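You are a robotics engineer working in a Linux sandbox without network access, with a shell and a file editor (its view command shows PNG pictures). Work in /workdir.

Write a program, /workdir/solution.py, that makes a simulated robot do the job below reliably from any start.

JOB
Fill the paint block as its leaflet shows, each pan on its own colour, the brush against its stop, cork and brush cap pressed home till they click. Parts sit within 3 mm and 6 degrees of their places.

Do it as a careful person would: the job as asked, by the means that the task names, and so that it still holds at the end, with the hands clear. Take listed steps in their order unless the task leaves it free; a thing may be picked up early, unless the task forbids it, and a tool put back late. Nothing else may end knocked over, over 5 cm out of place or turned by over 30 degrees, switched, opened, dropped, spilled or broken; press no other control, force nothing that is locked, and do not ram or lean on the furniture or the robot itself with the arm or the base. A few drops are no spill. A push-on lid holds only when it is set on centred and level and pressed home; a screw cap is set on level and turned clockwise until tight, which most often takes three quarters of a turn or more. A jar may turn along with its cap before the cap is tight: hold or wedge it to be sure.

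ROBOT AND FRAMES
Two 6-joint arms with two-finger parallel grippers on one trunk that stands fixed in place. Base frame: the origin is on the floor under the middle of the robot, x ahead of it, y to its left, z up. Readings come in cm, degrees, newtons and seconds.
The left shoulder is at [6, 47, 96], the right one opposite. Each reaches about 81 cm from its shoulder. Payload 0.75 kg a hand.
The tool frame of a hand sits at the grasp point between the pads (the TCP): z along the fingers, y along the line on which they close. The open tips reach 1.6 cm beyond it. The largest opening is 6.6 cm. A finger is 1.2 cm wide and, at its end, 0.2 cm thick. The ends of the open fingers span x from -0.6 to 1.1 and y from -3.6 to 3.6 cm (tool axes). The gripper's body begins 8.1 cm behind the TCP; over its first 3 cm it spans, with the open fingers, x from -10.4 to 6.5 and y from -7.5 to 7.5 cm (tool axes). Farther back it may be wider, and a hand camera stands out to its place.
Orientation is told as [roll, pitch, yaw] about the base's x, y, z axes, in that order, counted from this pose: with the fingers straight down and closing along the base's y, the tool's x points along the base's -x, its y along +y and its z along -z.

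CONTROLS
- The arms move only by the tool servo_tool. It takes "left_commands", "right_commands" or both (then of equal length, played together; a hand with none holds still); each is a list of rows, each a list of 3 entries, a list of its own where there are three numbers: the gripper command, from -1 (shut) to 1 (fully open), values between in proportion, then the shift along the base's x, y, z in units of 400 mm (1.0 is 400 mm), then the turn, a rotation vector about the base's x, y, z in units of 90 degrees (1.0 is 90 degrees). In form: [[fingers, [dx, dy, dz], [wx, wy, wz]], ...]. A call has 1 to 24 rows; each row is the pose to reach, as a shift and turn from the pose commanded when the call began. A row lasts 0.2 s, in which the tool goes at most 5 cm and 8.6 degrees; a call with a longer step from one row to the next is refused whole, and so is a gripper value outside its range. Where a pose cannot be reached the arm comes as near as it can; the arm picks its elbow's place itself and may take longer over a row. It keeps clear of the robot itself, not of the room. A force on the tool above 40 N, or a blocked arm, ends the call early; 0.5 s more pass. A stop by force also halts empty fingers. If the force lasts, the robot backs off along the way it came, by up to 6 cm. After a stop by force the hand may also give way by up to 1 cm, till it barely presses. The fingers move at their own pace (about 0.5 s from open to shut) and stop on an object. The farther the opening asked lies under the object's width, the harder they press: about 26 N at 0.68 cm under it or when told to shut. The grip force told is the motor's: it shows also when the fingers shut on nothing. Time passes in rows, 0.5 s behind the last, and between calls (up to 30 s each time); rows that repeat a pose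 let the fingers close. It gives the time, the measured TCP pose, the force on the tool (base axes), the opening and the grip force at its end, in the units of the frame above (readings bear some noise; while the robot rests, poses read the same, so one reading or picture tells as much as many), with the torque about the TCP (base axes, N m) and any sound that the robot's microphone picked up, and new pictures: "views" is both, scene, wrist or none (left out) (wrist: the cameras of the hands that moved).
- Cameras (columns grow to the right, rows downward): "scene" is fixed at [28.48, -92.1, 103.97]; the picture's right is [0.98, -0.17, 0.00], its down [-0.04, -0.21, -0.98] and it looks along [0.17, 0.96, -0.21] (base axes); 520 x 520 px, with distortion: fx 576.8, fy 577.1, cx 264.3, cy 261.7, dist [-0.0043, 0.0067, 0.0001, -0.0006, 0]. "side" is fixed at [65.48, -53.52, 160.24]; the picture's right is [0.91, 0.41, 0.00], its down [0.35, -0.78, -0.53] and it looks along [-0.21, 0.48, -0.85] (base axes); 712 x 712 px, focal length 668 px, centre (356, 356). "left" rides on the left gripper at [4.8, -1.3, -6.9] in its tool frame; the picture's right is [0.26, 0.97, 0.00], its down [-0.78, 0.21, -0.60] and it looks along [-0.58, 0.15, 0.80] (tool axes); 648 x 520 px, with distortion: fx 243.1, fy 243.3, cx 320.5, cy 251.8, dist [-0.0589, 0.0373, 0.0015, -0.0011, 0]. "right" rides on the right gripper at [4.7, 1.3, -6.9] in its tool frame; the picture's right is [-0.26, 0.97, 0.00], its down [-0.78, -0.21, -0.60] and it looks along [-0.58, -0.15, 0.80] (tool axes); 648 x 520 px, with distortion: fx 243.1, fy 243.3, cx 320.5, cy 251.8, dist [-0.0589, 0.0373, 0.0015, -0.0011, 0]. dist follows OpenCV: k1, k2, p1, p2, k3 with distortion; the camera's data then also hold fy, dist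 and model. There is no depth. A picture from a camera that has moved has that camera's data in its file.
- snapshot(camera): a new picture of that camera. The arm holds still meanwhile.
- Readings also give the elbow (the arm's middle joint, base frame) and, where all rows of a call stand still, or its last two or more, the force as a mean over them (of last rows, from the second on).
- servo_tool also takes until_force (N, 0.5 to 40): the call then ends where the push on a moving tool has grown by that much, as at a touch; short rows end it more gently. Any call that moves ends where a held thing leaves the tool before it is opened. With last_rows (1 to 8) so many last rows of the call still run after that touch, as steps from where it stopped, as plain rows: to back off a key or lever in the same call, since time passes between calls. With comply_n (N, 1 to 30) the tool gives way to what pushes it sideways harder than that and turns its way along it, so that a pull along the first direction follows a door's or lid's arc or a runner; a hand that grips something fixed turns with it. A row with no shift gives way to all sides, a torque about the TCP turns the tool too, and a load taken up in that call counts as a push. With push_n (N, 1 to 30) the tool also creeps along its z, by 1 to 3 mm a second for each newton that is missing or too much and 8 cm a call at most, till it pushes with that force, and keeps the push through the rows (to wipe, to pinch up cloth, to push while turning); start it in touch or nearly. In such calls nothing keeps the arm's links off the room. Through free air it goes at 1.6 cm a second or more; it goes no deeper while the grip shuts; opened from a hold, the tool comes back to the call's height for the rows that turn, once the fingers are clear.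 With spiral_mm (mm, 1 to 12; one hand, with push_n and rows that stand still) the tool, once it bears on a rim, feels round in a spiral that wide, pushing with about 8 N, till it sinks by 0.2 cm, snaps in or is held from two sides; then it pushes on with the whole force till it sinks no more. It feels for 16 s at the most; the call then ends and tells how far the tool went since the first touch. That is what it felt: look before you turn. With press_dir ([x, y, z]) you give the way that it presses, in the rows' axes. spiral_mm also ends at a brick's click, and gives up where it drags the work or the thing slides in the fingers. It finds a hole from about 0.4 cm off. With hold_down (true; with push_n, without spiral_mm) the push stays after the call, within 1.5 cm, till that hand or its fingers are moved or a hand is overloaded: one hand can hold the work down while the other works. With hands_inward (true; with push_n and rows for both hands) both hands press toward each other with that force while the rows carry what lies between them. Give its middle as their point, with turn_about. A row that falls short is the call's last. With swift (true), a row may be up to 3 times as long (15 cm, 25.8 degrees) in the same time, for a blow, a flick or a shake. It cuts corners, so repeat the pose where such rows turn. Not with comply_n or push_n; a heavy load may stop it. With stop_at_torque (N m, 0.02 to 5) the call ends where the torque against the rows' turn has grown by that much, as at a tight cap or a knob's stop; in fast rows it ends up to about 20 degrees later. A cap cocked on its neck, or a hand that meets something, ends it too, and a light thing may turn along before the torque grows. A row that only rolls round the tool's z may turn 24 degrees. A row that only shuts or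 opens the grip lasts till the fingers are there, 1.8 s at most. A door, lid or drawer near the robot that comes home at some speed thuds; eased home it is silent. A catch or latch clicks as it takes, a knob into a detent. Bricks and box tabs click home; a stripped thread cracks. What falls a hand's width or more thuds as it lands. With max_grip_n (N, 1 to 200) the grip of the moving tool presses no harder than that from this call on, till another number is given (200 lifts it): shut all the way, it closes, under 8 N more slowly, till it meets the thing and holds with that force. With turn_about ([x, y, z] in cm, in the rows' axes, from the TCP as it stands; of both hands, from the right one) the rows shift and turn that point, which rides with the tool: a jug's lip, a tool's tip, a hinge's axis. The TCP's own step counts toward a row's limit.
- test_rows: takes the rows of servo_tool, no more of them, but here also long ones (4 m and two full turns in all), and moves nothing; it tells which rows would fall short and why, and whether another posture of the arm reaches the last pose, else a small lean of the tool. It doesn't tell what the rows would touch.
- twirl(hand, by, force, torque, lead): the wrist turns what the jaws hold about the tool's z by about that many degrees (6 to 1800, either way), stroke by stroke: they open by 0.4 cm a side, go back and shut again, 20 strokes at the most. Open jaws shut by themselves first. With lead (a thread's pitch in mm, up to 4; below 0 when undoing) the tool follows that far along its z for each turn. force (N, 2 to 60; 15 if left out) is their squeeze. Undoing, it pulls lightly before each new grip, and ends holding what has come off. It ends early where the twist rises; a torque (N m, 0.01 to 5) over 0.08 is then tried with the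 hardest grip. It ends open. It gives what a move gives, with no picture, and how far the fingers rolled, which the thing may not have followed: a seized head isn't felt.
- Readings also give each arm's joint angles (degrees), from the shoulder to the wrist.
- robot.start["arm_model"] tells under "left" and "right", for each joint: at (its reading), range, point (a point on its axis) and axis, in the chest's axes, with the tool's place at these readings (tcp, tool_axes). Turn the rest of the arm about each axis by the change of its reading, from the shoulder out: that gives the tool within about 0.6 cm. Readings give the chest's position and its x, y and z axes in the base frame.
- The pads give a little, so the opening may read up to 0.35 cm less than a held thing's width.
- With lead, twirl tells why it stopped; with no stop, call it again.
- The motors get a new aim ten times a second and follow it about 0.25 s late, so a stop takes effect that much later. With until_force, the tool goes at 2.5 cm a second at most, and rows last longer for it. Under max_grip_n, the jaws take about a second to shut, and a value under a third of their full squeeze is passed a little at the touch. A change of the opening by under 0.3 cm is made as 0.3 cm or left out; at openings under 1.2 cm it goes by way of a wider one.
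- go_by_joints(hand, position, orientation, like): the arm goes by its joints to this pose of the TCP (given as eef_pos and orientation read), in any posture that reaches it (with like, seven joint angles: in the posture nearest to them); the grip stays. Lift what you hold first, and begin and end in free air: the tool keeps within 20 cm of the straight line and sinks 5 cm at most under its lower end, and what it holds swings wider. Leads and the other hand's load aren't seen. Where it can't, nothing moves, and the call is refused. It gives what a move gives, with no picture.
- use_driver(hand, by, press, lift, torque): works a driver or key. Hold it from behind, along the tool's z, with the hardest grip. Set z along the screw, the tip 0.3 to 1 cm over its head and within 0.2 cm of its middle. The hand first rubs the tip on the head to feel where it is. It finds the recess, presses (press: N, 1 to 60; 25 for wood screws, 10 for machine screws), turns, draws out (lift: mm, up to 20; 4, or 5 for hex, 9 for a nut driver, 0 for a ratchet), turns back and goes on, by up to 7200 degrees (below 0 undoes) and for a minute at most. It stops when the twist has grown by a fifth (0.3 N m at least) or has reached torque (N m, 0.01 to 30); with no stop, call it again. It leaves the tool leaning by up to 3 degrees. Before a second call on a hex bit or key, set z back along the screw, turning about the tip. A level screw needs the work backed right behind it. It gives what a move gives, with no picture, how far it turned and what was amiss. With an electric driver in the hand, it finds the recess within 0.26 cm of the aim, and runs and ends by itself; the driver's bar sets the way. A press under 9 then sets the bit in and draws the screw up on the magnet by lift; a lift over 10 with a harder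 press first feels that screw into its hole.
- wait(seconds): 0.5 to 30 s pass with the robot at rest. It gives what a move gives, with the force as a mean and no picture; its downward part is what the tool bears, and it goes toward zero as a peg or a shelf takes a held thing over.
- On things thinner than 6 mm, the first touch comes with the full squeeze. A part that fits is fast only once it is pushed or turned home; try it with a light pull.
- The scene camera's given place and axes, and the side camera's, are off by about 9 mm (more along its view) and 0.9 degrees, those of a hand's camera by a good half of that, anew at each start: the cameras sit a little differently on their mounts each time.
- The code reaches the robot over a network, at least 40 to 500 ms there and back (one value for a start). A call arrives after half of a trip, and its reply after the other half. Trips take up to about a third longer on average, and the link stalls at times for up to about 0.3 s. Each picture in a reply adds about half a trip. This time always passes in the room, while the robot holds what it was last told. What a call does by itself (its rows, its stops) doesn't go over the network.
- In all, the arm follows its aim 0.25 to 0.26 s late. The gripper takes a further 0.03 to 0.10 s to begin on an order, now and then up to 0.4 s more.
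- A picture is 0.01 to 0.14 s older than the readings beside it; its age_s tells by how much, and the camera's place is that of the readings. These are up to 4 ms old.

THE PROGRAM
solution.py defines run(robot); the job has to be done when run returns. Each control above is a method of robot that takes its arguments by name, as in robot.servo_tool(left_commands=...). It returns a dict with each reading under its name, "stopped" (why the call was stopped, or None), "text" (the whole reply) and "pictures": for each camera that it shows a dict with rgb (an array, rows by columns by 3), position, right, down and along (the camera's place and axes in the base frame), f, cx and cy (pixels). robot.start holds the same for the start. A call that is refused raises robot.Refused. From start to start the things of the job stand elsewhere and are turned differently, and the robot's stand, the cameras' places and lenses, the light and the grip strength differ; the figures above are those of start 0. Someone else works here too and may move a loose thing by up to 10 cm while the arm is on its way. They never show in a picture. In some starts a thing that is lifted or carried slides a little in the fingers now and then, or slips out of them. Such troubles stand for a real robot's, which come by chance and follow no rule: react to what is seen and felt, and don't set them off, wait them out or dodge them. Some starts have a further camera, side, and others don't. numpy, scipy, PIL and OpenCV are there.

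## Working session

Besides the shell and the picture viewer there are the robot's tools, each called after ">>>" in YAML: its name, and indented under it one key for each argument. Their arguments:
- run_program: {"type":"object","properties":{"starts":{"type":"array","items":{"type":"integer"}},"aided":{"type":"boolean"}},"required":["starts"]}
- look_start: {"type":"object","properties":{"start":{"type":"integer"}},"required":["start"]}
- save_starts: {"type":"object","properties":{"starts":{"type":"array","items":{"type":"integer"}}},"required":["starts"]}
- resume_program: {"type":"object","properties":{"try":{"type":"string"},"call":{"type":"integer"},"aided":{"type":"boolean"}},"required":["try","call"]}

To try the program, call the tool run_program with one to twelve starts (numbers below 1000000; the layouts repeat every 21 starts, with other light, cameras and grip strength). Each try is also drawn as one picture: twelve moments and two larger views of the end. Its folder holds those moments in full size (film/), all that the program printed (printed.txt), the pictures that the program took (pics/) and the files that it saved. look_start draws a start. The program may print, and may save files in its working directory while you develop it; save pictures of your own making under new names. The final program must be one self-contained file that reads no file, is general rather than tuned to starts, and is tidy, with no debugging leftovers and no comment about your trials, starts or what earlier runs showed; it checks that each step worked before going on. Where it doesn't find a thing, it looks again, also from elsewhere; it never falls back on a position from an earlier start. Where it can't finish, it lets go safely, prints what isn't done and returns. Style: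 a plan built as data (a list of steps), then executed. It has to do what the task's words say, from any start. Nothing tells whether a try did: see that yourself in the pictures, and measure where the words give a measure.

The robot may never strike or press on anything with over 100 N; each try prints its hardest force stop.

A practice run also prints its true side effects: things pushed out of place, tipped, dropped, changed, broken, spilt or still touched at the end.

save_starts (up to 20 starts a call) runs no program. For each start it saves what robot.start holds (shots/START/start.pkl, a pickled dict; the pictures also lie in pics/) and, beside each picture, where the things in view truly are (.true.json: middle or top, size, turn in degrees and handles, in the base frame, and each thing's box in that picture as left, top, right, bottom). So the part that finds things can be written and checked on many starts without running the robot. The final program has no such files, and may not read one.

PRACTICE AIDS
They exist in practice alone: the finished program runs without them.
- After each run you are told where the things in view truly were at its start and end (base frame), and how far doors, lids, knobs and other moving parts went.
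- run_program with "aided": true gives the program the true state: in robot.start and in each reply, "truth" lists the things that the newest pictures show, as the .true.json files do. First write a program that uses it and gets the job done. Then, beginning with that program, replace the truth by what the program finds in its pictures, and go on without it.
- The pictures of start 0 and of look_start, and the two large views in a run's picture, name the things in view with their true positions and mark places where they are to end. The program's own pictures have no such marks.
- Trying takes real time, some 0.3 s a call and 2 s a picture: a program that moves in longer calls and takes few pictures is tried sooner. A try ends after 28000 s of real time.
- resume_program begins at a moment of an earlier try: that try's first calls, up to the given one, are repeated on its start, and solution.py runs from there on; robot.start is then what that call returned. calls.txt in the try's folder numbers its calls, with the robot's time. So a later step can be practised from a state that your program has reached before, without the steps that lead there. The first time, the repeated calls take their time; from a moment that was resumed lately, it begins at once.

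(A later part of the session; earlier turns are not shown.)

View /workdir/runs/043_start194/film.png

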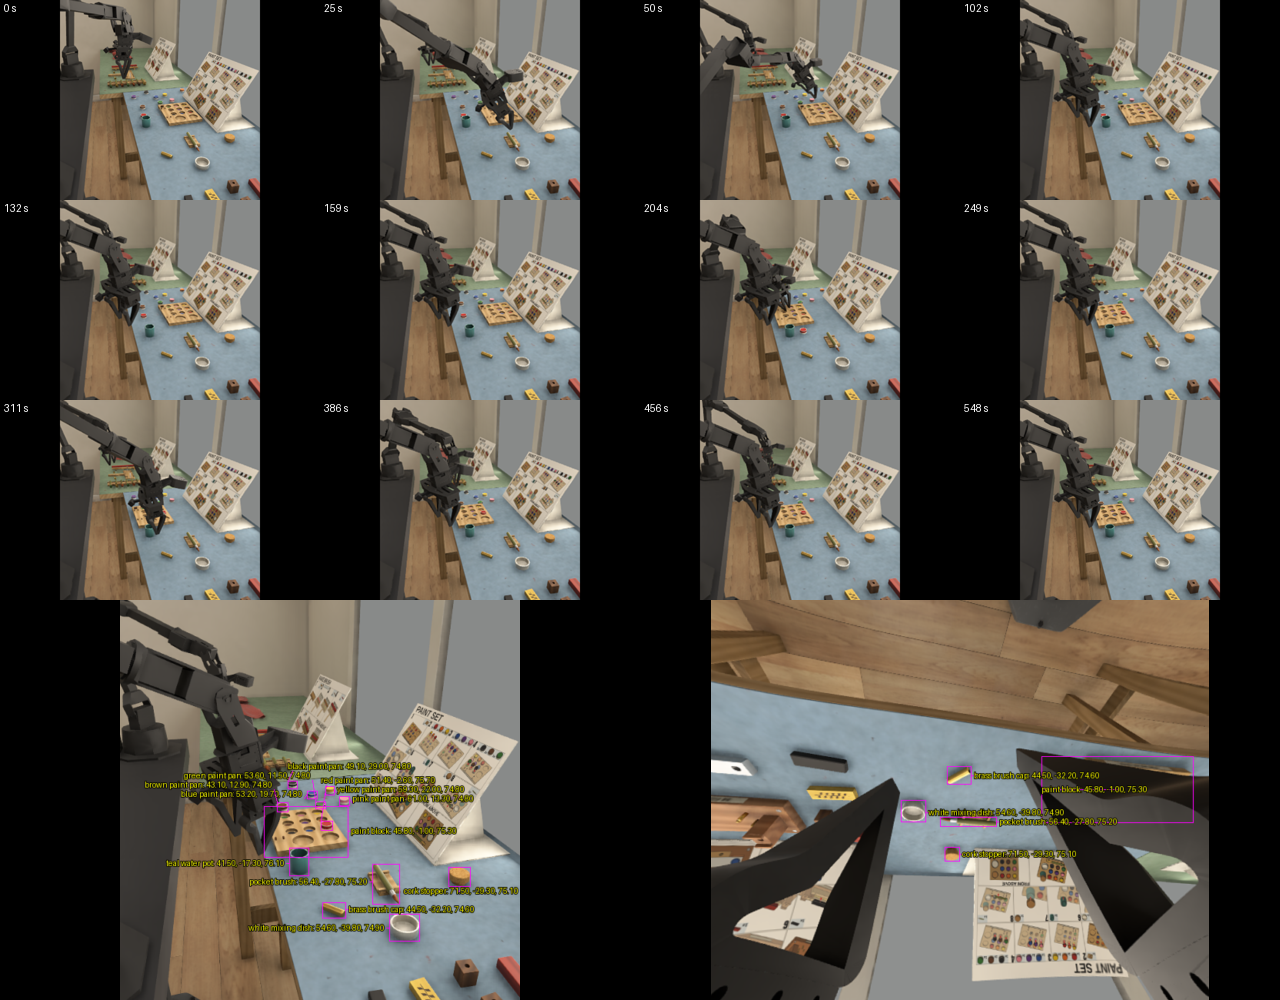

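```bash
cd /workdir && wc -l src/*.py && cat src/i_hands.py
```

```text
    91 src/a_geometry.py
    48 src/b_kit.py
   312 src/c_vision.py
   253 src/d_arm.py
    86 src/e_sight.py
   267 src/f_finding.py
   107 src/fb_fallen.py
   112 src/g_bench.py
   344 src/h_scene.py
   382 src/i_hands.py
   143 src/j_block.py
   285 src/k_job.py
    46 src/l_run.py
  2476 total
# ---------------------------------------------------------------- picking up and putting down

GRIP_HEIGHTS = dict({name: 0.95 for name in PAINT}, dish=1.0, pot=1.1, cork=1.35)   # of the tips over a part's foot
# Where along a rod it is held, the hand's bearing, and its best lean in degrees.
ROD_GRIPS = {"brush": (-0.6, np.pi, 15), CAPPED: (-0.6, np.pi, 15), "cap": (1.45, 0.0, 0)}
STEEPEST = 33                                           # the tool's greatest lean at a well, degrees
LANDINGS = {0: 0, 12: 4, 25: 12, 90: 70}                # the cost of letting go of a fallen part at each tilt
WAISTS = {"cork": 1.5, "cap": 2.8}                      # how far from its foot a fallen part is held, if not halfway
TIPPING_ROOM = 2.3                                      # the reach that it takes to tip a part into its well
WIDE, NARROW = 1.6, 1.0                                 # the fingers' play round a part that lies free, or hemmed in
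ACROSS = tool_at((0, 0, 0), 0, 0)                       # a hold across a part


def span(name, hold=ACROSS):
    """How far a part keeps the fingers apart in a hold: by its diameter or, if held by its ends, by its length."""
    radius, length = SIZES[name]
    return length if name in RODS and abs(hold[0, 1]) > 0.7 else 2 * radius


def spans(arm, name, hold=ACROSS):
    """Whether the shut fingers stand as far apart as they do on this part."""
    return abs(arm.reading("grip_width") + 0.13 - span(name, hold)) < 0.35


def open_for(name, hold=ACROSS, play=WIDE):
    return min(span(name, hold) + play, OPEN)


def holds_for(name, steepest):
    """Ways to hold a part, the best first: a cost and the tool's pose in the part's frame."""
    if name in RODS:
        x, bearing, best = ROD_GRIPS[name]
        return [(abs(lean - best), tool_at((x, 0, -0.38), bearing, np.radians(lean)))
                for lean in sorted(range(-15, steepest, 5), key=lambda lean: abs(lean - best))]
    # At the end of the arm's reach, the fingertips may stay short of the part's middle.
    return [(lean + 50 * short, tool_at((-short * SIZES[name][0], 0, GRIP_HEIGHTS[name]), 0, np.radians(lean)))
            for short in (0, 0.2, 0.42) for lean in range(45 if short else 9, steepest + 1, 3)]


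def tight_holds(name):
    """Sets of holds for a rod that lies badly, each with the angle by which shutting turns the rod, and with costs.

    The fingers go across it anywhere, round the cap by its ends or, as a last resort, aslant over its middle.
    """
    places = np.arange(-1.5, 1.6, 0.25) if name == "cap" else np.arange(-5.5, 3.6, 0.5)
    sets = [(0, [(x, 0, -0.35) for x in places], (0, 180))]
    sets += [(0, list(product([0], (-0.4, 0, 0.4), (-0.25, 0.2))), (90, -90))] * (name == "cap")
    sets += [(skew, [(0, 0, -0.35)], (0, 180)) for skew in (-0.7, -0.35, 0.35, 0.7)]
    for skew, tips, bearings in sets:
        ways = list(product(tips, np.radians(bearings), np.radians(range(-30, 46, 15))))
        costs = [2 * np.hypot(x, y) + 20 * (z > 0) + 250 * abs(skew) for (x, y, z), _, _ in ways]
        yield skew, np.array([tool_at(*way) for way in ways]), np.array(costs)


def middle(name, pose):
    return carry(pose, UP * (0 if name in RODS else SIZES[name][1] / 2))


def squared(name, pose, yaw):
    """The level pose with this yaw and the same middle."""
    return flat(*(middle(name, pose) - middle(name, np.eye(4))), yaw)


def slipped(name, held):
    """Poses in the tool's frame to which a held part may have slid or swung, each with how unlikely it is."""
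    depth = 0 if name in RODS else SIZES[name][1] - carry(inv(held), TIP)[2]
    for swung in range(-60, 61, 10) if name in RODS else (-20, 0, 20):
        pivot = frame(turn(LEFT * np.radians(swung)), TIP) @ frame(origin=-TIP)
        for ahead in (-0.7, 0, 0.7):
            for down in np.arange(0, max(depth, 0) + 0.3, 0.6):
                slid = shifted(held, ahead * AHEAD - down * held[:3, 2])
                yield 0.002 * abs(swung) + 0.05 * abs(ahead) + 0.02 * down, pivot @ slid


def slant(tools):
    """A cost for each of the tool's poses that grows with its lean, and with one finger's standing lower."""
    leans = np.degrees(np.arccos(np.clip(-tools[:, 2, 2], -1, 1)))
    return np.where(leans < 54, leans ** 2 / 200 + 150 * tools[:, 2, 1] ** 2, np.inf)


def way_to(arm, name, pose, hold, relief, reserve=0.0):
    """Of the poses that come to the same for a part, the one that suits the arm best with this hold, and its cost."""
    if name in RODS:
        angles = np.arange(-15, 16, 5)
        poses = [squared(name, pose, heading(pose[:3, 0])) @ frame(turn(AHEAD * a)) for a in np.radians(angles)]
    else:
        angles = np.arange(-90, 91, 10)
        poses = [squared(name, pose, arm.bearing(pose[:3, 3]) + a) for a in np.radians(angles)]
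    costs = abs(angles) * (2.0 if name in RODS else 0.15)
    cost, best = cheapest(arm, np.array(poses) @ hold, costs, relief, open_for(name, hold), reserve)
    return cost, None if best is None else poses[best]


class Hands(Scene):
    """Takes parts up, carries them and sets them down."""

    def takers(self, name):
        return [self.right] if name in RODS else self.arms

    def berth(self, name):
        """A part's home, the relief that the hand has to clear there, and the reach that it needs to spare."""
        if name in RODS:
            return self.home(name), self.relief("block", *RODS), 0.0
        return self.home(name), self.relief(name, *["pot"] * (name == "cork")), TIPPING_ROOM

    def grasps(self, arm, name, berth, steepest, reserve):
        """The best grasp that also serves at the berth: cost, arm, the part's pose and the hold on it."""
        relief, best = self.relief(name), (np.inf, arm, None, None)
        for cost, hold in holds_for(name, steepest):
            if cost < best[0]:
                there = way_to(arm, name, berth[0], hold, *berth[1:])[0]
                if there < np.inf:
                    here, pose = way_to(arm, name, self.loose[name], hold, relief, reserve)
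                    best = min(best, (cost + there + here, arm, pose, hold), key=lambda grasp: grasp[0])
        return best

    def fetch(self, name):
        """Takes a part in a hold that can also put it home; one that lies badly for that is first set aside."""
        if any(arm.part for arm in self.arms):
            raise Trouble("a hand is not free")
        for _ in range(10):
            self.find_lost()
            if name == "cap" and self.by_block(name, self.loose[name][:3, 3]):
                self.free_rod(name)
                continue
            if name == "cap" and not self.mouth_known:
                self.find_mouth()
                continue
            berth = self.berth(name)
            cost, arm, pose, hold = min((self.grasps(arm, name, berth, STEEPEST, 0.2) for arm in self.takers(name)),
                                        key=lambda grasp: grasp[0] + 3 * grasp[1].parked)
            if cost == np.inf:
                self.set_aside(name, self.block)
            elif self.pick(arm, name, pose, hold):
                return arm
        raise Trouble(f"the {name} can't be taken in a way that serves")

    def find_lost(self):
        """Finds the lost parts, and stands up those that have fallen over."""
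        for _ in range(6):
            toppled = self.search()
            if toppled is None:
                return
            self.turn_up(*toppled)
        raise Trouble("a fallen part doesn't come upright")

    def turnings(self, arm, name, pose):
        """Ways to take a fallen part across its middle and set it down better: cost, arm, hold and both poses."""
        relief, opening = self.relief(), open_for(name)
        starts = np.array([pose @ flat(0, 0, 0, spin) for spin in np.radians(range(0, 360, 15))])
        spots = [np.r_[spot[:2, 3], TABLE] for _, spot in self.free_spots(arm, name, arm.chain.shoulder, self.block)]
        ways = list(product(spots, range(0, 360, 30), [90] if name == "cap" else LANDINGS, (1, -1)))
        ends = np.array([resting(name, spot, arm.bearing(spot) + np.radians(side), sign * np.radians(tipped))
                         for spot, side, tipped, sign in ways])
        # If it has to lie on its side once more, its top had best point toward the arm.
        costs = np.array([LANDINGS[tipped] + 25 * (tipped == 90) * sign * np.cos(np.radians(side))
                          for _, side, tipped, sign in ways])
        for lean in np.radians(range(-180, 180, 5)) if ways else ():
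            hold = tool_at(UP * WAISTS.get(name, SIZES[name][1] / 2), 0, lean) @ flat(0, 0, 0.3)
            here, start = cheapest(arm, starts @ hold, slant(starts @ hold), relief, opening)
            if here < np.inf:
                there, end = cheapest(arm, ends @ hold, costs + slant(ends @ hold), relief, opening, 0.5)
                if there < np.inf:
                    yield here + there, arm, hold, starts[start], ends[end]

    def turn_up(self, name, pose):
        """Lays the cap down, or brings a fallen part upright or as much nearer to that as one hold allows."""
        self.lost[name] = pose
        options = [option for arm in self.arms for option in self.turnings(arm, name, pose)]
        if not options:
            self.bench.clutter &= norm(MAP - self.floor_under(middle(name, pose)), axis=-1) > 5
            raise Trouble(f"the fallen {name} is out of reach")
        _, arm, hold, start, end = min(options, key=lambda option: option[0])
        arm.width = open_for(name)
        self.travel(arm, shifted(start @ hold, UP * (SIZES[name][0] + 2.5)))
        arm.descend(start @ hold, SIZES[name][0])
        arm.grip(0)
        if not spans(arm, name):
            raise Trouble(f"the fallen {name} is not between the fingers")
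        hold = inv(start) @ arm.pose
        arm.lift(6)
        self.travel(arm, shifted(end @ hold, UP * 6))
        arm.move(shifted(end @ hold, UP * 1.0), 0.8)
        arm.move(shifted(end @ hold, UP * -0.15), 0.3, free=False)
        self.lost[name] = end
        arm.grip(open_for(name))
        arm.lift(SIZES[name][1] + 1)

    def find_mouth(self):
        """Looks at an end of the cap from the front; the mouth is the dark one."""
        arm, pose = self.right, self.loose["cap"]
        ways = [(end, side, lean) for end in (0, 180) for side in (-30, -15, 0, 15, 30) for lean in (25, 35)]
        tools = np.array([tool_at(pose[:3, 3], heading(pose[:3, 0]) + np.radians(end + side), np.radians(lean))
                          @ frame(origin=(1.0, 0, -4.5)) for end, side, lean in ways])
        best = cheapest(arm, tools, abs(np.array(ways) - (0, 0, 35)) @ (0, 1, 1), self.relief() + 1, OPEN)[1]
        if best is None:
            return self.set_aside("cap", self.block)
        arm.width = OPEN
        self.travel(arm, tools[best], look=True)
        view = self.look(arm)
        self.sight(view, "cap")
        now = self.loose.get("cap")
        if now is not None and norm(gap(pose, now)[:3]) < 1.5 and abs(now[:3, 0] @ pose[:3, 0]) > 0.95:
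            if (view.pose[:3, 3] - now[:3, 3]) @ now[:3, 0] > 0:
                now = now @ flat(0, 0, 0, np.pi)
            self.loose["cap"] = now if shows_mouth(view, now) else now @ flat(0, 0, 0, np.pi)
            self.mouth_known = True

    def free_spots(self, arm, name, near, block, keep_out=np.False_):
        """Poses on the cloth, with costs, for a part on its way to a block that will stand at `block`, if any."""
        radius = SIZES[name][1] / 2 + 0.3 if name in RODS else SIZES[name][0]
        room = room_in(self.bench.cloth & (self.relief(name) == 0) & ~keep_out) - radius
        costs = (0.5 * arm.lean_for(MAP) + 12 * np.maximum(2.6 - room, 0) + 0.3 * norm(MAP - near, axis=-1)
                 + np.where(room < 1.3, np.inf, 0))
        if block is not None:
            home = (block @ HOMES[name])[:3, 3]
            costs += np.min([np.maximum(each.lean_for(MAP) - 12, 0) + 3 * max(each.lean_for(home) - 18, 0)
                             for each in self.takers(name)], axis=0)
        for _ in range(6):
            if costs.min() < np.inf:
                point = MAP[np.unravel_index(costs.argmin(), costs.shape)] + UP * (0.65 if name in RODS else 0)
                yield costs.min(), flat(*point, arm.bearing(point) + (np.pi if name in BRUSHES else 0))
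                costs[norm(MAP - point, axis=-1) < 4] = np.inf

    def set_aside(self, name, block, keep_out=np.False_):
        """Moves a part to a free spot that is easy to reach."""
        options, point = [], self.loose[name][:3, 3]
        for arm in self.arms:
            near = norm(point - arm.chain.shoulder) < SPAN - WRIST[2] + TIP[2]
            for cost, spot in self.free_spots(arm, name, point, block, keep_out) if near else ():
                grasp = self.grasps(arm, name, (spot, self.relief(name), 0.5), 54, -0.8)
                if grasp[0] < np.inf:
                    options.append((cost + grasp[0], *grasp[1:], spot))
                    break
        if options:
            _, arm, pose, hold, spot = min(options, key=lambda option: option[0])
            if self.pick(arm, name, pose, hold):
                self.put_down(arm, [spot])
        elif name in RODS:
            self.free_rod(name)
        else:
            self.stuck.add(name)
            arm = self.nearest_arm(point)
            arm.width = OPEN
            self.view_from(arm, point, 4, 45)
            self.sight(self.look(arm), name)
            raise Trouble(f"the {name} seems to be out of reach")

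    def free_rod(self, name):
        """Takes a rod wherever the fingers can get at it, and lays it in the open."""
        relief, options = self.relief(name), []
        if name in self.stuck:
            relief = -grown(-relief, CELL)
        for arm, (skew, holds, costs) in product(self.arms, tight_holds(name)):
            pose, play = self.loose[name] @ flat(0, 0, 0, skew), NARROW + 3.2 * abs(skew)
            tools, opening = pose @ holds, open_for(name, holds[0], play)
            cost, best = cheapest(arm, tools, costs + slant(tools), relief, opening, -0.8)
            if best is not None:
                options.append((cost + 25 * (arm not in self.takers(name)), arm, pose, holds[best], play))
        if not options:
            self.stuck.add(name)
            raise Trouble(f"the fingers can't get at the {name}")
        _, arm, pose, hold, play = min(options, key=lambda option: option[0])
        if self.pick(arm, name, pose, hold, play):
            self.empty(arm)

    def sight(self, view, name):
        """Fits a loose part anew in a close picture; one that is not there counts as lost."""
        if name in self.loose:
            pose = self.loose[name]
            raised = self.by_block(name, pose[:3, 3])
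            fit = self.fit_on_block(view, name, pose) if raised else fit_lying(view, name, pose, 1.2)
            self.loose[name] = fit.world
            enough = 0.5 if name == "cap" and not raised else 0.3   # the edges of other things can pass for a cap
            if fit.merit < enough and fit.share * fit.shown * colour_merit(view, name, fit.world) < 0.75:
                self.loose[name] = pose
                self.lose(name)
        if self.lost:
            self.recognise([view])

    def pick(self, arm, name, pose, hold, play=WIDE):
        """Takes a part that lies at about this pose. Tells False if a last look shows that it lies elsewhere."""
        height = 1.8 if name in RODS else SIZES[name][1]
        arm.width = open_for(name, hold, play)
        self.travel(arm, shifted(pose @ hold, UP * (height + 1.5)), look=True)
        before = self.loose[name]
        self.sight(self.look(arm), name)
        if self.lost:
            return False
        now = self.loose[name]
        shift = middle(name, now) - middle(name, before)
        yaw = wrap(heading(now[:3, 0]) - heading(before[:3, 0])) if name in RODS else 0.0
        if norm(shift) > 1.2 or abs(yaw) > 0.2:
            return False
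        pose = nudged(pose, np.r_[shift, 0, 0, yaw])
        arm.descend(pose @ hold, height - 0.6)
        self.clasp(arm, name, pose)
        return True

    def clasp(self, arm, name, pose):
        """Shuts the fingers on a part that lies between them."""
        arm.grip(0)
        if not spans(arm, name, inv(pose) @ arm.pose):
            raise Trouble(f"the {name} is not between the fingers")
        arm.part, arm.held = name, inv(arm.pose) @ pose
        arm.held[1, 3] = 0
        arm.hold = inv(arm.held)
        del self.loose[name]

    def release(self, arm, play):
        """Opens the fingers by so much."""
        name, arm.part = arm.part, None
        self.loose[name] = arm.pose @ arm.held
        arm.grip(open_for(name, arm.hold, play))

    def feel(self, view):
        """Fits the held part anew, since it may slide or swing in the fingers. Tells whether it still sits well."""
        arm, name = view.arm, view.arm.part
        if not spans(arm, name, arm.hold):
            raise Trouble(f"the {name} has slipped")
        turns, axes = np.array([1.5, 8, 1.5]), view.tool[:3, :3]
        if name in RODS:
            turns, axes = np.array([0.01, 0.7 if name == "cap" else 2, 1.5]), None
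        for slips, freedom in (([(0, arm.held)], turns), (slipped(name, arm.held), turns * (4, 2, 1))):
            fits = [(fit_part(view, name, view.tool @ held, [0.4, 0.06, 0.16], freedom, [0.4, 0, 0.4], axes), doubt)
                    for doubt, held in slips]
            fit, doubt = max(fits, key=lambda pair: pair[0].share - pair[1])
            if fit.share - doubt > (0.72 if name == "cap" else 0.5 if name in RODS else 0.58):
                arm.held = inv(view.tool) @ fit.world
                slip = gap(inv(arm.hold), arm.held)
                return norm(slip[:3]) < 0.9 and norm(slip[3:]) < np.radians(9)
        return False

    def let_go(self, arm):
        """Opens the fingers, lifts them and takes a picture of the part."""
        name = arm.part
        if name in RODS:
            press({arm: np.zeros(3)})
        self.release(arm, 0.9 if name in BRUSHES else 1.3)
        arm.lift(3.5 if name in RODS else SIZES[name][1] + 1, look=True)

    def put_down(self, arm, spots):
        """Sets the held part down on the first of these spots that the hand can get to. A rod may hang aslant."""
        def hold():
            return arm.hold if name in RODS else inv(arm.held)

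        name, relief = arm.part, self.relief()
        turns = [flat(0, 0, 0, yaw) for yaw in np.radians((0, 45, -45, 90, -90, 135, -135, 180))]
        poses = (way_to(arm, name, spot @ turned, hold(), relief, -0.4)[1] for spot in spots for turned in turns)
        pose = next((pose for pose in poses if pose is not None), None)
        if pose is None:
            raise Trouble(f"there is no room to put the {name} down")
        self.travel(arm, shifted(pose @ hold(), UP * (1.2 + DROOP.get(name, 0))), look=True)
        felt = self.feel(self.look(arm))
        lowest = carry(pose @ hold() @ arm.held, body_points(name))[:, 2].min()
        goal = arm.within_reach(shifted(pose @ hold(), UP * (TABLE - 0.1 - lowest)))
        arm.move(goal, 0.3, free=False)
        if felt and gap(goal, arm.pose)[2] > 0.75:
            self.bench.cloth &= norm(MAP - pose[:3, 3], axis=-1) > 5
            raise Trouble(f"something lies where the {name} was to be put down")
        self.let_go(arm)
        self.sight(self.look(arm), name)

    def empty(self, arm):
        """Sets down what the hand holds on a free spot near it, one that is handy to the block if it can."""
        if arm.part:
            self.put_down(arm, (spot for block in (self.block, None)
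                                for _, spot in self.free_spots(arm, arm.part, arm.pose[:3, 3], block)))

    def recover(self):
        """After a trouble: frees and lifts the hands, makes sure of the block, and sets down what is still held."""
        busy = [arm for arm in self.arms if not arm.parked]
        for arm in busy:
            if arm.part and not spans(arm, arm.part, arm.hold):
                self.lost[arm.part], arm.part = arm.pose @ arm.held, None
            if not arm.part and arm.width == 0 and arm.reading("grip_width") > 0.5:
                arm.grip(arm.reading("grip_width") + 1.3)
            arm.lift(2.5)
        if self.loose or self.lost or self.seated:
            arm = max(self.arms, key=lambda arm: (arm.part is not None, arm in busy, arm is self.right))
            self.find_block(arm)
            self.empty(arm)
```

```bash
cd /workdir && ls runs/043_start194/pics | grep png | tr '\n' ' '; cat mont.py; cat dev_log.py
```

```text
000_left.png 000_right.png 000_scene.png 000_side.png 002_left.png 004_left.png 005_left.png 007_left.png 010_right.png 011_right.png 013_right.png 014_right.png 016_right.png 018_right.png 019_right.png 021_right.png 024_left.png 026_left.png 027_left.png 029_left.png 032_right.png 037_right.png 042_right.png 045_left.png 050_left.png 054_left.png 057_right.png 062_right.png 066_right.png 068_left.png 077_left.png 080_right.png 084_right.png 090_right.png 094_left.png 095_left.png 101_left.png 102_left.png 104_left.png 105_left.png 106_left.png 107_left.png 109_left.png 110_left.png 112_right.png 114_right.png 115_right.png 116_right.png 117_right.png 119_right.png 120_right.png 121_right.png 124_left.png 125_left.png 126_left.png 127_left.png 129_left.png 131_left.png 132_left.png 133_left.png 134_left.png 135_left.png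 136_left.png 139_right.png 140_right.png 141_right.png 142_right.png 144_right.png 145_right.png 146_right.png 147_right.png 150_left.png 151_left.png 152_left.png 153_left.png 155_left.png 156_left.png 158_left.png 159_left.png 160_left.png 162_right.png 163_right.png 164_right.png 165_right.png 168_left.png 169_left.png 170_left.png 173_left.png 174_left.png 176_left.png 177_left.png 180_left.png import sys,cv2,numpy as np
def mont(ims,cols,out,scale=1):
    ims=[cv2.resize(i,None,fx=scale,fy=scale,interpolation=cv2.INTER_CUBIC if scale>1 else cv2.INTER_AREA) if scale!=1 else i for i in ims]
    h=max(i.shape[0] for i in ims);w=max(i.shape[1] for i in ims)
    ims=[cv2.copyMakeBorder(i,0,h-i.shape[0],0,w-i.shape[1],cv2.BORDER_CONSTANT) for i in ims]
    while len(ims)%cols: ims.append(np.zeros_like(ims[0]))
    cv2.imwrite(out,np.vstack([np.hstack(ims[j:j+cols]) for j in range(0,len(ims),cols)]))
if __name__=='__main__':
    out=sys.argv[1];cols=int(sys.argv[2]);sc=float(sys.argv[3])
    ims=[]
    for f in sys.argv[4:]:
        im=cv2.imread(f);cv2.putText(im,f.split('/')[-1][:-4],(5,20),0,.6,(0,0,255),2);ims.append(im)
    mont(ims,cols,out,sc)
# development wrapper: logs and saves data
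import pickle,time,sys
np.set_printoptions(precision=2,suppress=True,linewidth=200)
def dg(x): return np.r_[x[:3],np.degrees(x[3:])]
LOGF=open('dev.txt','w');KEEP=[];NC=[0]
def log(*a): print(f'[{NC[0]}]',*a,file=LOGF,flush=True)
def _wrap(owner,name,after):
    f=getattr(owner,name) if not isinstance(owner,dict) else owner[name]
    def g(*a,**k):
        r=f(*a,**k);after(r,*a,**k);return r
    if isinstance(owner,dict):owner[name]=g
    else:setattr(owner,name,g)
G=globals()
def _note(r,arm,reply,aim):
    if getattr(_note,'last',None) is not reply:NC[0]+=1
    _note.last=reply
    ls=[l for l in reply['text'].split('\n') if not l.startswith(('t:','left_','right_','chest','right joints','left joints','truth')) and l.strip()]
    ls=[l for l in ls if not l.startswith('stops so far')]
    if ls or reply['stopped']:log('   note',ls,reply['stopped'])
_wrap(Arm,'note',_note)
def _keep(tag,view,**kw):
    KEEP.append(dict(tag=tag,n=NC[0],pic=dict(rgb=view.rgb.astype(np.uint8),f=view.focal[0],fy=view.focal[1],cx=view.centre[0],cy=view.centre[1],dist=view.dist,right=view.pose[:3,0],down=view.pose[:3,1],along=view.pose[:3,2],position=view.pose[:3,3]),hidden=np.packbits(view.hidden),cloth=getattr(view,'cloth',None),tool=view.tool,**kw))
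_wrap(G,'fit_seated',lambda r,v,n,p:(log('   seated?',n,f'{r.share:.2f} {r.merit:.2f}',dg(gap(p,r.world))),_keep('seated',v,name=n,pose=p,fit=r.world)))
_wrap(G,'fit_block',lambda r,v,b,*a,**k:log('   block',v.arm.side,f'{r.share:.2f}/{r.loose_share:.2f}',r.sought,dg(gap(b,v.pose@r.pose))) if a else None)
def _mouth(r,view,pose):
    face=colour_at(view,carry(pose,0.25*ring(8)[:,[2,0,1]]-2.1*AHEAD));side=colour_at(view,carry(pose,strip(-1.5,1.5)))
    log('   mouth',r,face,side,pose[:3,3],np.degrees(heading(pose[:3,0])));_keep('mouth',view,pose=pose,result=r)
_wrap(G,'shows_mouth',_mouth)
_fp=fit_part
def fit_part(view,name,pose,*a,**k):
    r=_fp(view,name,pose,*a,**k);c=sys._getframe(1).f_code.co_name
    if c in('feel','face_bristles','cap_on_bristles'):
        d=gap(pose,r.world);log('  ',c,name,f'{r.share:.2f}',dg(np.r_[pose[:3,:3].T@d[:3],pose[:3,:3].T@d[3:]]))
        if r.share<.7 or name in RODS:_keep(c,view,name=name,pose=pose,fit=r.world)
    return r
_fl=fit_lying
def fit_lying(view,name,pose,sweep):
    r=_fl(view,name,pose,sweep)
    if sys._getframe(1).f_code.co_name=='sight':
        log('   sight',name,f'{r.share:.2f} {r.merit:.2f}',r.world[:3,3],dg(gap(pose,r.world)))
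        if r.merit<.45:_keep('sight',view,name=name,pose=pose,fit=r.world)
    return r
_pk=Hands.pick
def _pick(s,arm,name,pose,hold,*a):
    log('pick',name,arm.side,'at',pose[:3,3],'lean',round(np.degrees(tilt(hold@frame(FINGERS_DOWN)))),'swerve',round(np.degrees(wrap(heading(pose[:3,0])-arm.bearing(pose[:3,3])))))
    r=_pk(s,arm,name,pose,hold,*a);a and log("   tight hold",carry(hold,TIP),"span",span(name,hold));log('   picked',r,arm.reading('grip_width'),dg(gap(inv(hold),arm.held)) if r else '');return r
Hands.pick=_pick
_wrap(Hands,'put_down',lambda r,s,arm,spot:log('   put down'))
_wrap(Scene,'lose',lambda r,s,n:log('   LOST',n))
_wrap(Scene,'recognise',lambda r,s,v:(log('   recognise; still lost',list(s.lost)),[_keep('search',x,lost=list(s.lost)) for x in v]))
_wrap(Scene,'find_block',lambda r,s,a:log('   FOUND BLOCK',s.survey.place))
_wrap(Dragging,'best_route',lambda r,s:log('route',(r[0]*[1,1,57.3]).round(1).tolist(),r[1]))
_wrap(Dragging,'best_stroke',lambda r,s,g:log('stroke',r[0].side,r[1][:3,3],'lean',round(np.degrees(tilt(r[1]@frame(FINGERS_DOWN)))),r[2].round(1),r[3]*[1,1,57.3]))
_gd=Job.guide
def _guide(s,arm,seat,moves,*a,**k):
    out=[]
    for m in moves:
        _gd(s,arm,seat,[m],*a,**k);out.append(f"{(inv(seat)@arm.pose@arm.held)[:3,3]} F{np.round(arm.reading('contact_force')).astype(int)}")
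    log('   guide swerve',round(np.degrees(wrap(heading(seat[:3,0])-arm.bearing(seat[:3,3])))),' | '.join(out))
Job.guide=_guide
_wrap(G,'press',lambda r,f,*a:log('   press',[(a.side,v.round(0),carry(a.pose,TIP),a.reading('contact_force')) for a,v in f.items()]))
_wrap(Survey,'update',lambda r,s,v,f,*a:log('   update refused',s.place*[1,1,57.3]) if not r else None)
_wrap(Job,'face_bristles',lambda r,s,arm,home:log('   faced tip',r,'mouth',carry(inv(home)@arm.pose@arm.held,CAP_MOUTH)))
_wrap(Job,'cap_on_bristles',lambda r,s,arm:log('   cap on bristles: way',r[1]))
_wrap(Job,'inspect',lambda r,s,arm,n:log('   inspect',n,dg(gap(np.eye(4),r))))
MOVES=[]
_fo=Arm.follow
def _follow(arm,path,*a,**k):
    rec=dict(n=NC[0],side=arm.side,by=[sys._getframe(i).f_code.co_name for i in(1,2,3)],q0=arm.joints,aim0=arm.aim,sag=arm.drift.copy(),path=np.array(path),part=arm.part)
    _fo(arm,path,*a,**k);rec.update(q=arm.joints,aim=arm.aim,F=arm.reading('contact_force'),t=arm.reply['t']);MOVES.append(rec)
Arm.follow=_follow
_at=attempt
def attempt(title,action,*a):
    log('==',title,'t',round(time.process_time()))
    def act(*a):
        if a:attempt.job=a[0]
        try:action(*a)
        except Exception as e:
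            import traceback;log('TROUBLE',e,[f.name for f in traceback.extract_tb(e.__traceback__)]);isinstance(e,Trouble) or (log(traceback.format_exc()),print('BUG',repr(e)));raise
    r=_at(title,act,*a)
    if title=='look over the table' and r:
        j=a[0];log('block',j.survey.place*[1,1,57.3],'front',j.bench.front,{n:p[:2,3].round(1).tolist() for n,p in j.loose.items()},list(j.lost))
        pickle.dump((j.survey.place,j.loose,j.bench.__dict__,[x.errors for x in j.arms],j.left.robot.start),open('state.pkl','wb'))
    return r
_run=run
def run(robot):
    try:_run(robot)
    finally:
        j=attempt.job;log('end block',j.survey.place*[1,1,57.3] if j.survey else None);pickle.dump(KEEP,open('keep.pkl','wb'));pickle.dump(MOVES,open('moves.pkl','wb'))
_fr=fit_resting
def fit_resting(views,name,point):
    r=_fr(views,name,point)
    if r[0]>.35 or sys._getframe(1).f_code.co_name=='fallen':log('   resting',sys._getframe(2).f_code.co_name,len(views),name,f'{r[0]:.2f}',middle(name,r[1]),'tilt',round(np.degrees(tilt(r[1]))),'top',round(np.degrees(heading(r[1][:3,2]))))
    if sys._getframe(2).f_code.co_name=='find_fallen' and len(views)==2 and hasattr(views[0],'block'):[_keep('resting',v,name=name,rest=r[1],merit=r[0]) for v in views]
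    return r
_tu=Hands.turn_up
def _turn_up(s,name,pose):
    log('turn_up',name);_tu(s,name,pose);log('   turned',name,middle(name,s.lost[name]),'tilt',round(np.degrees(tilt(s.lost[name]))),'top',round(np.degrees(heading(s.lost[name][:3,2]))))
Hands.turn_up=_turn_up
```

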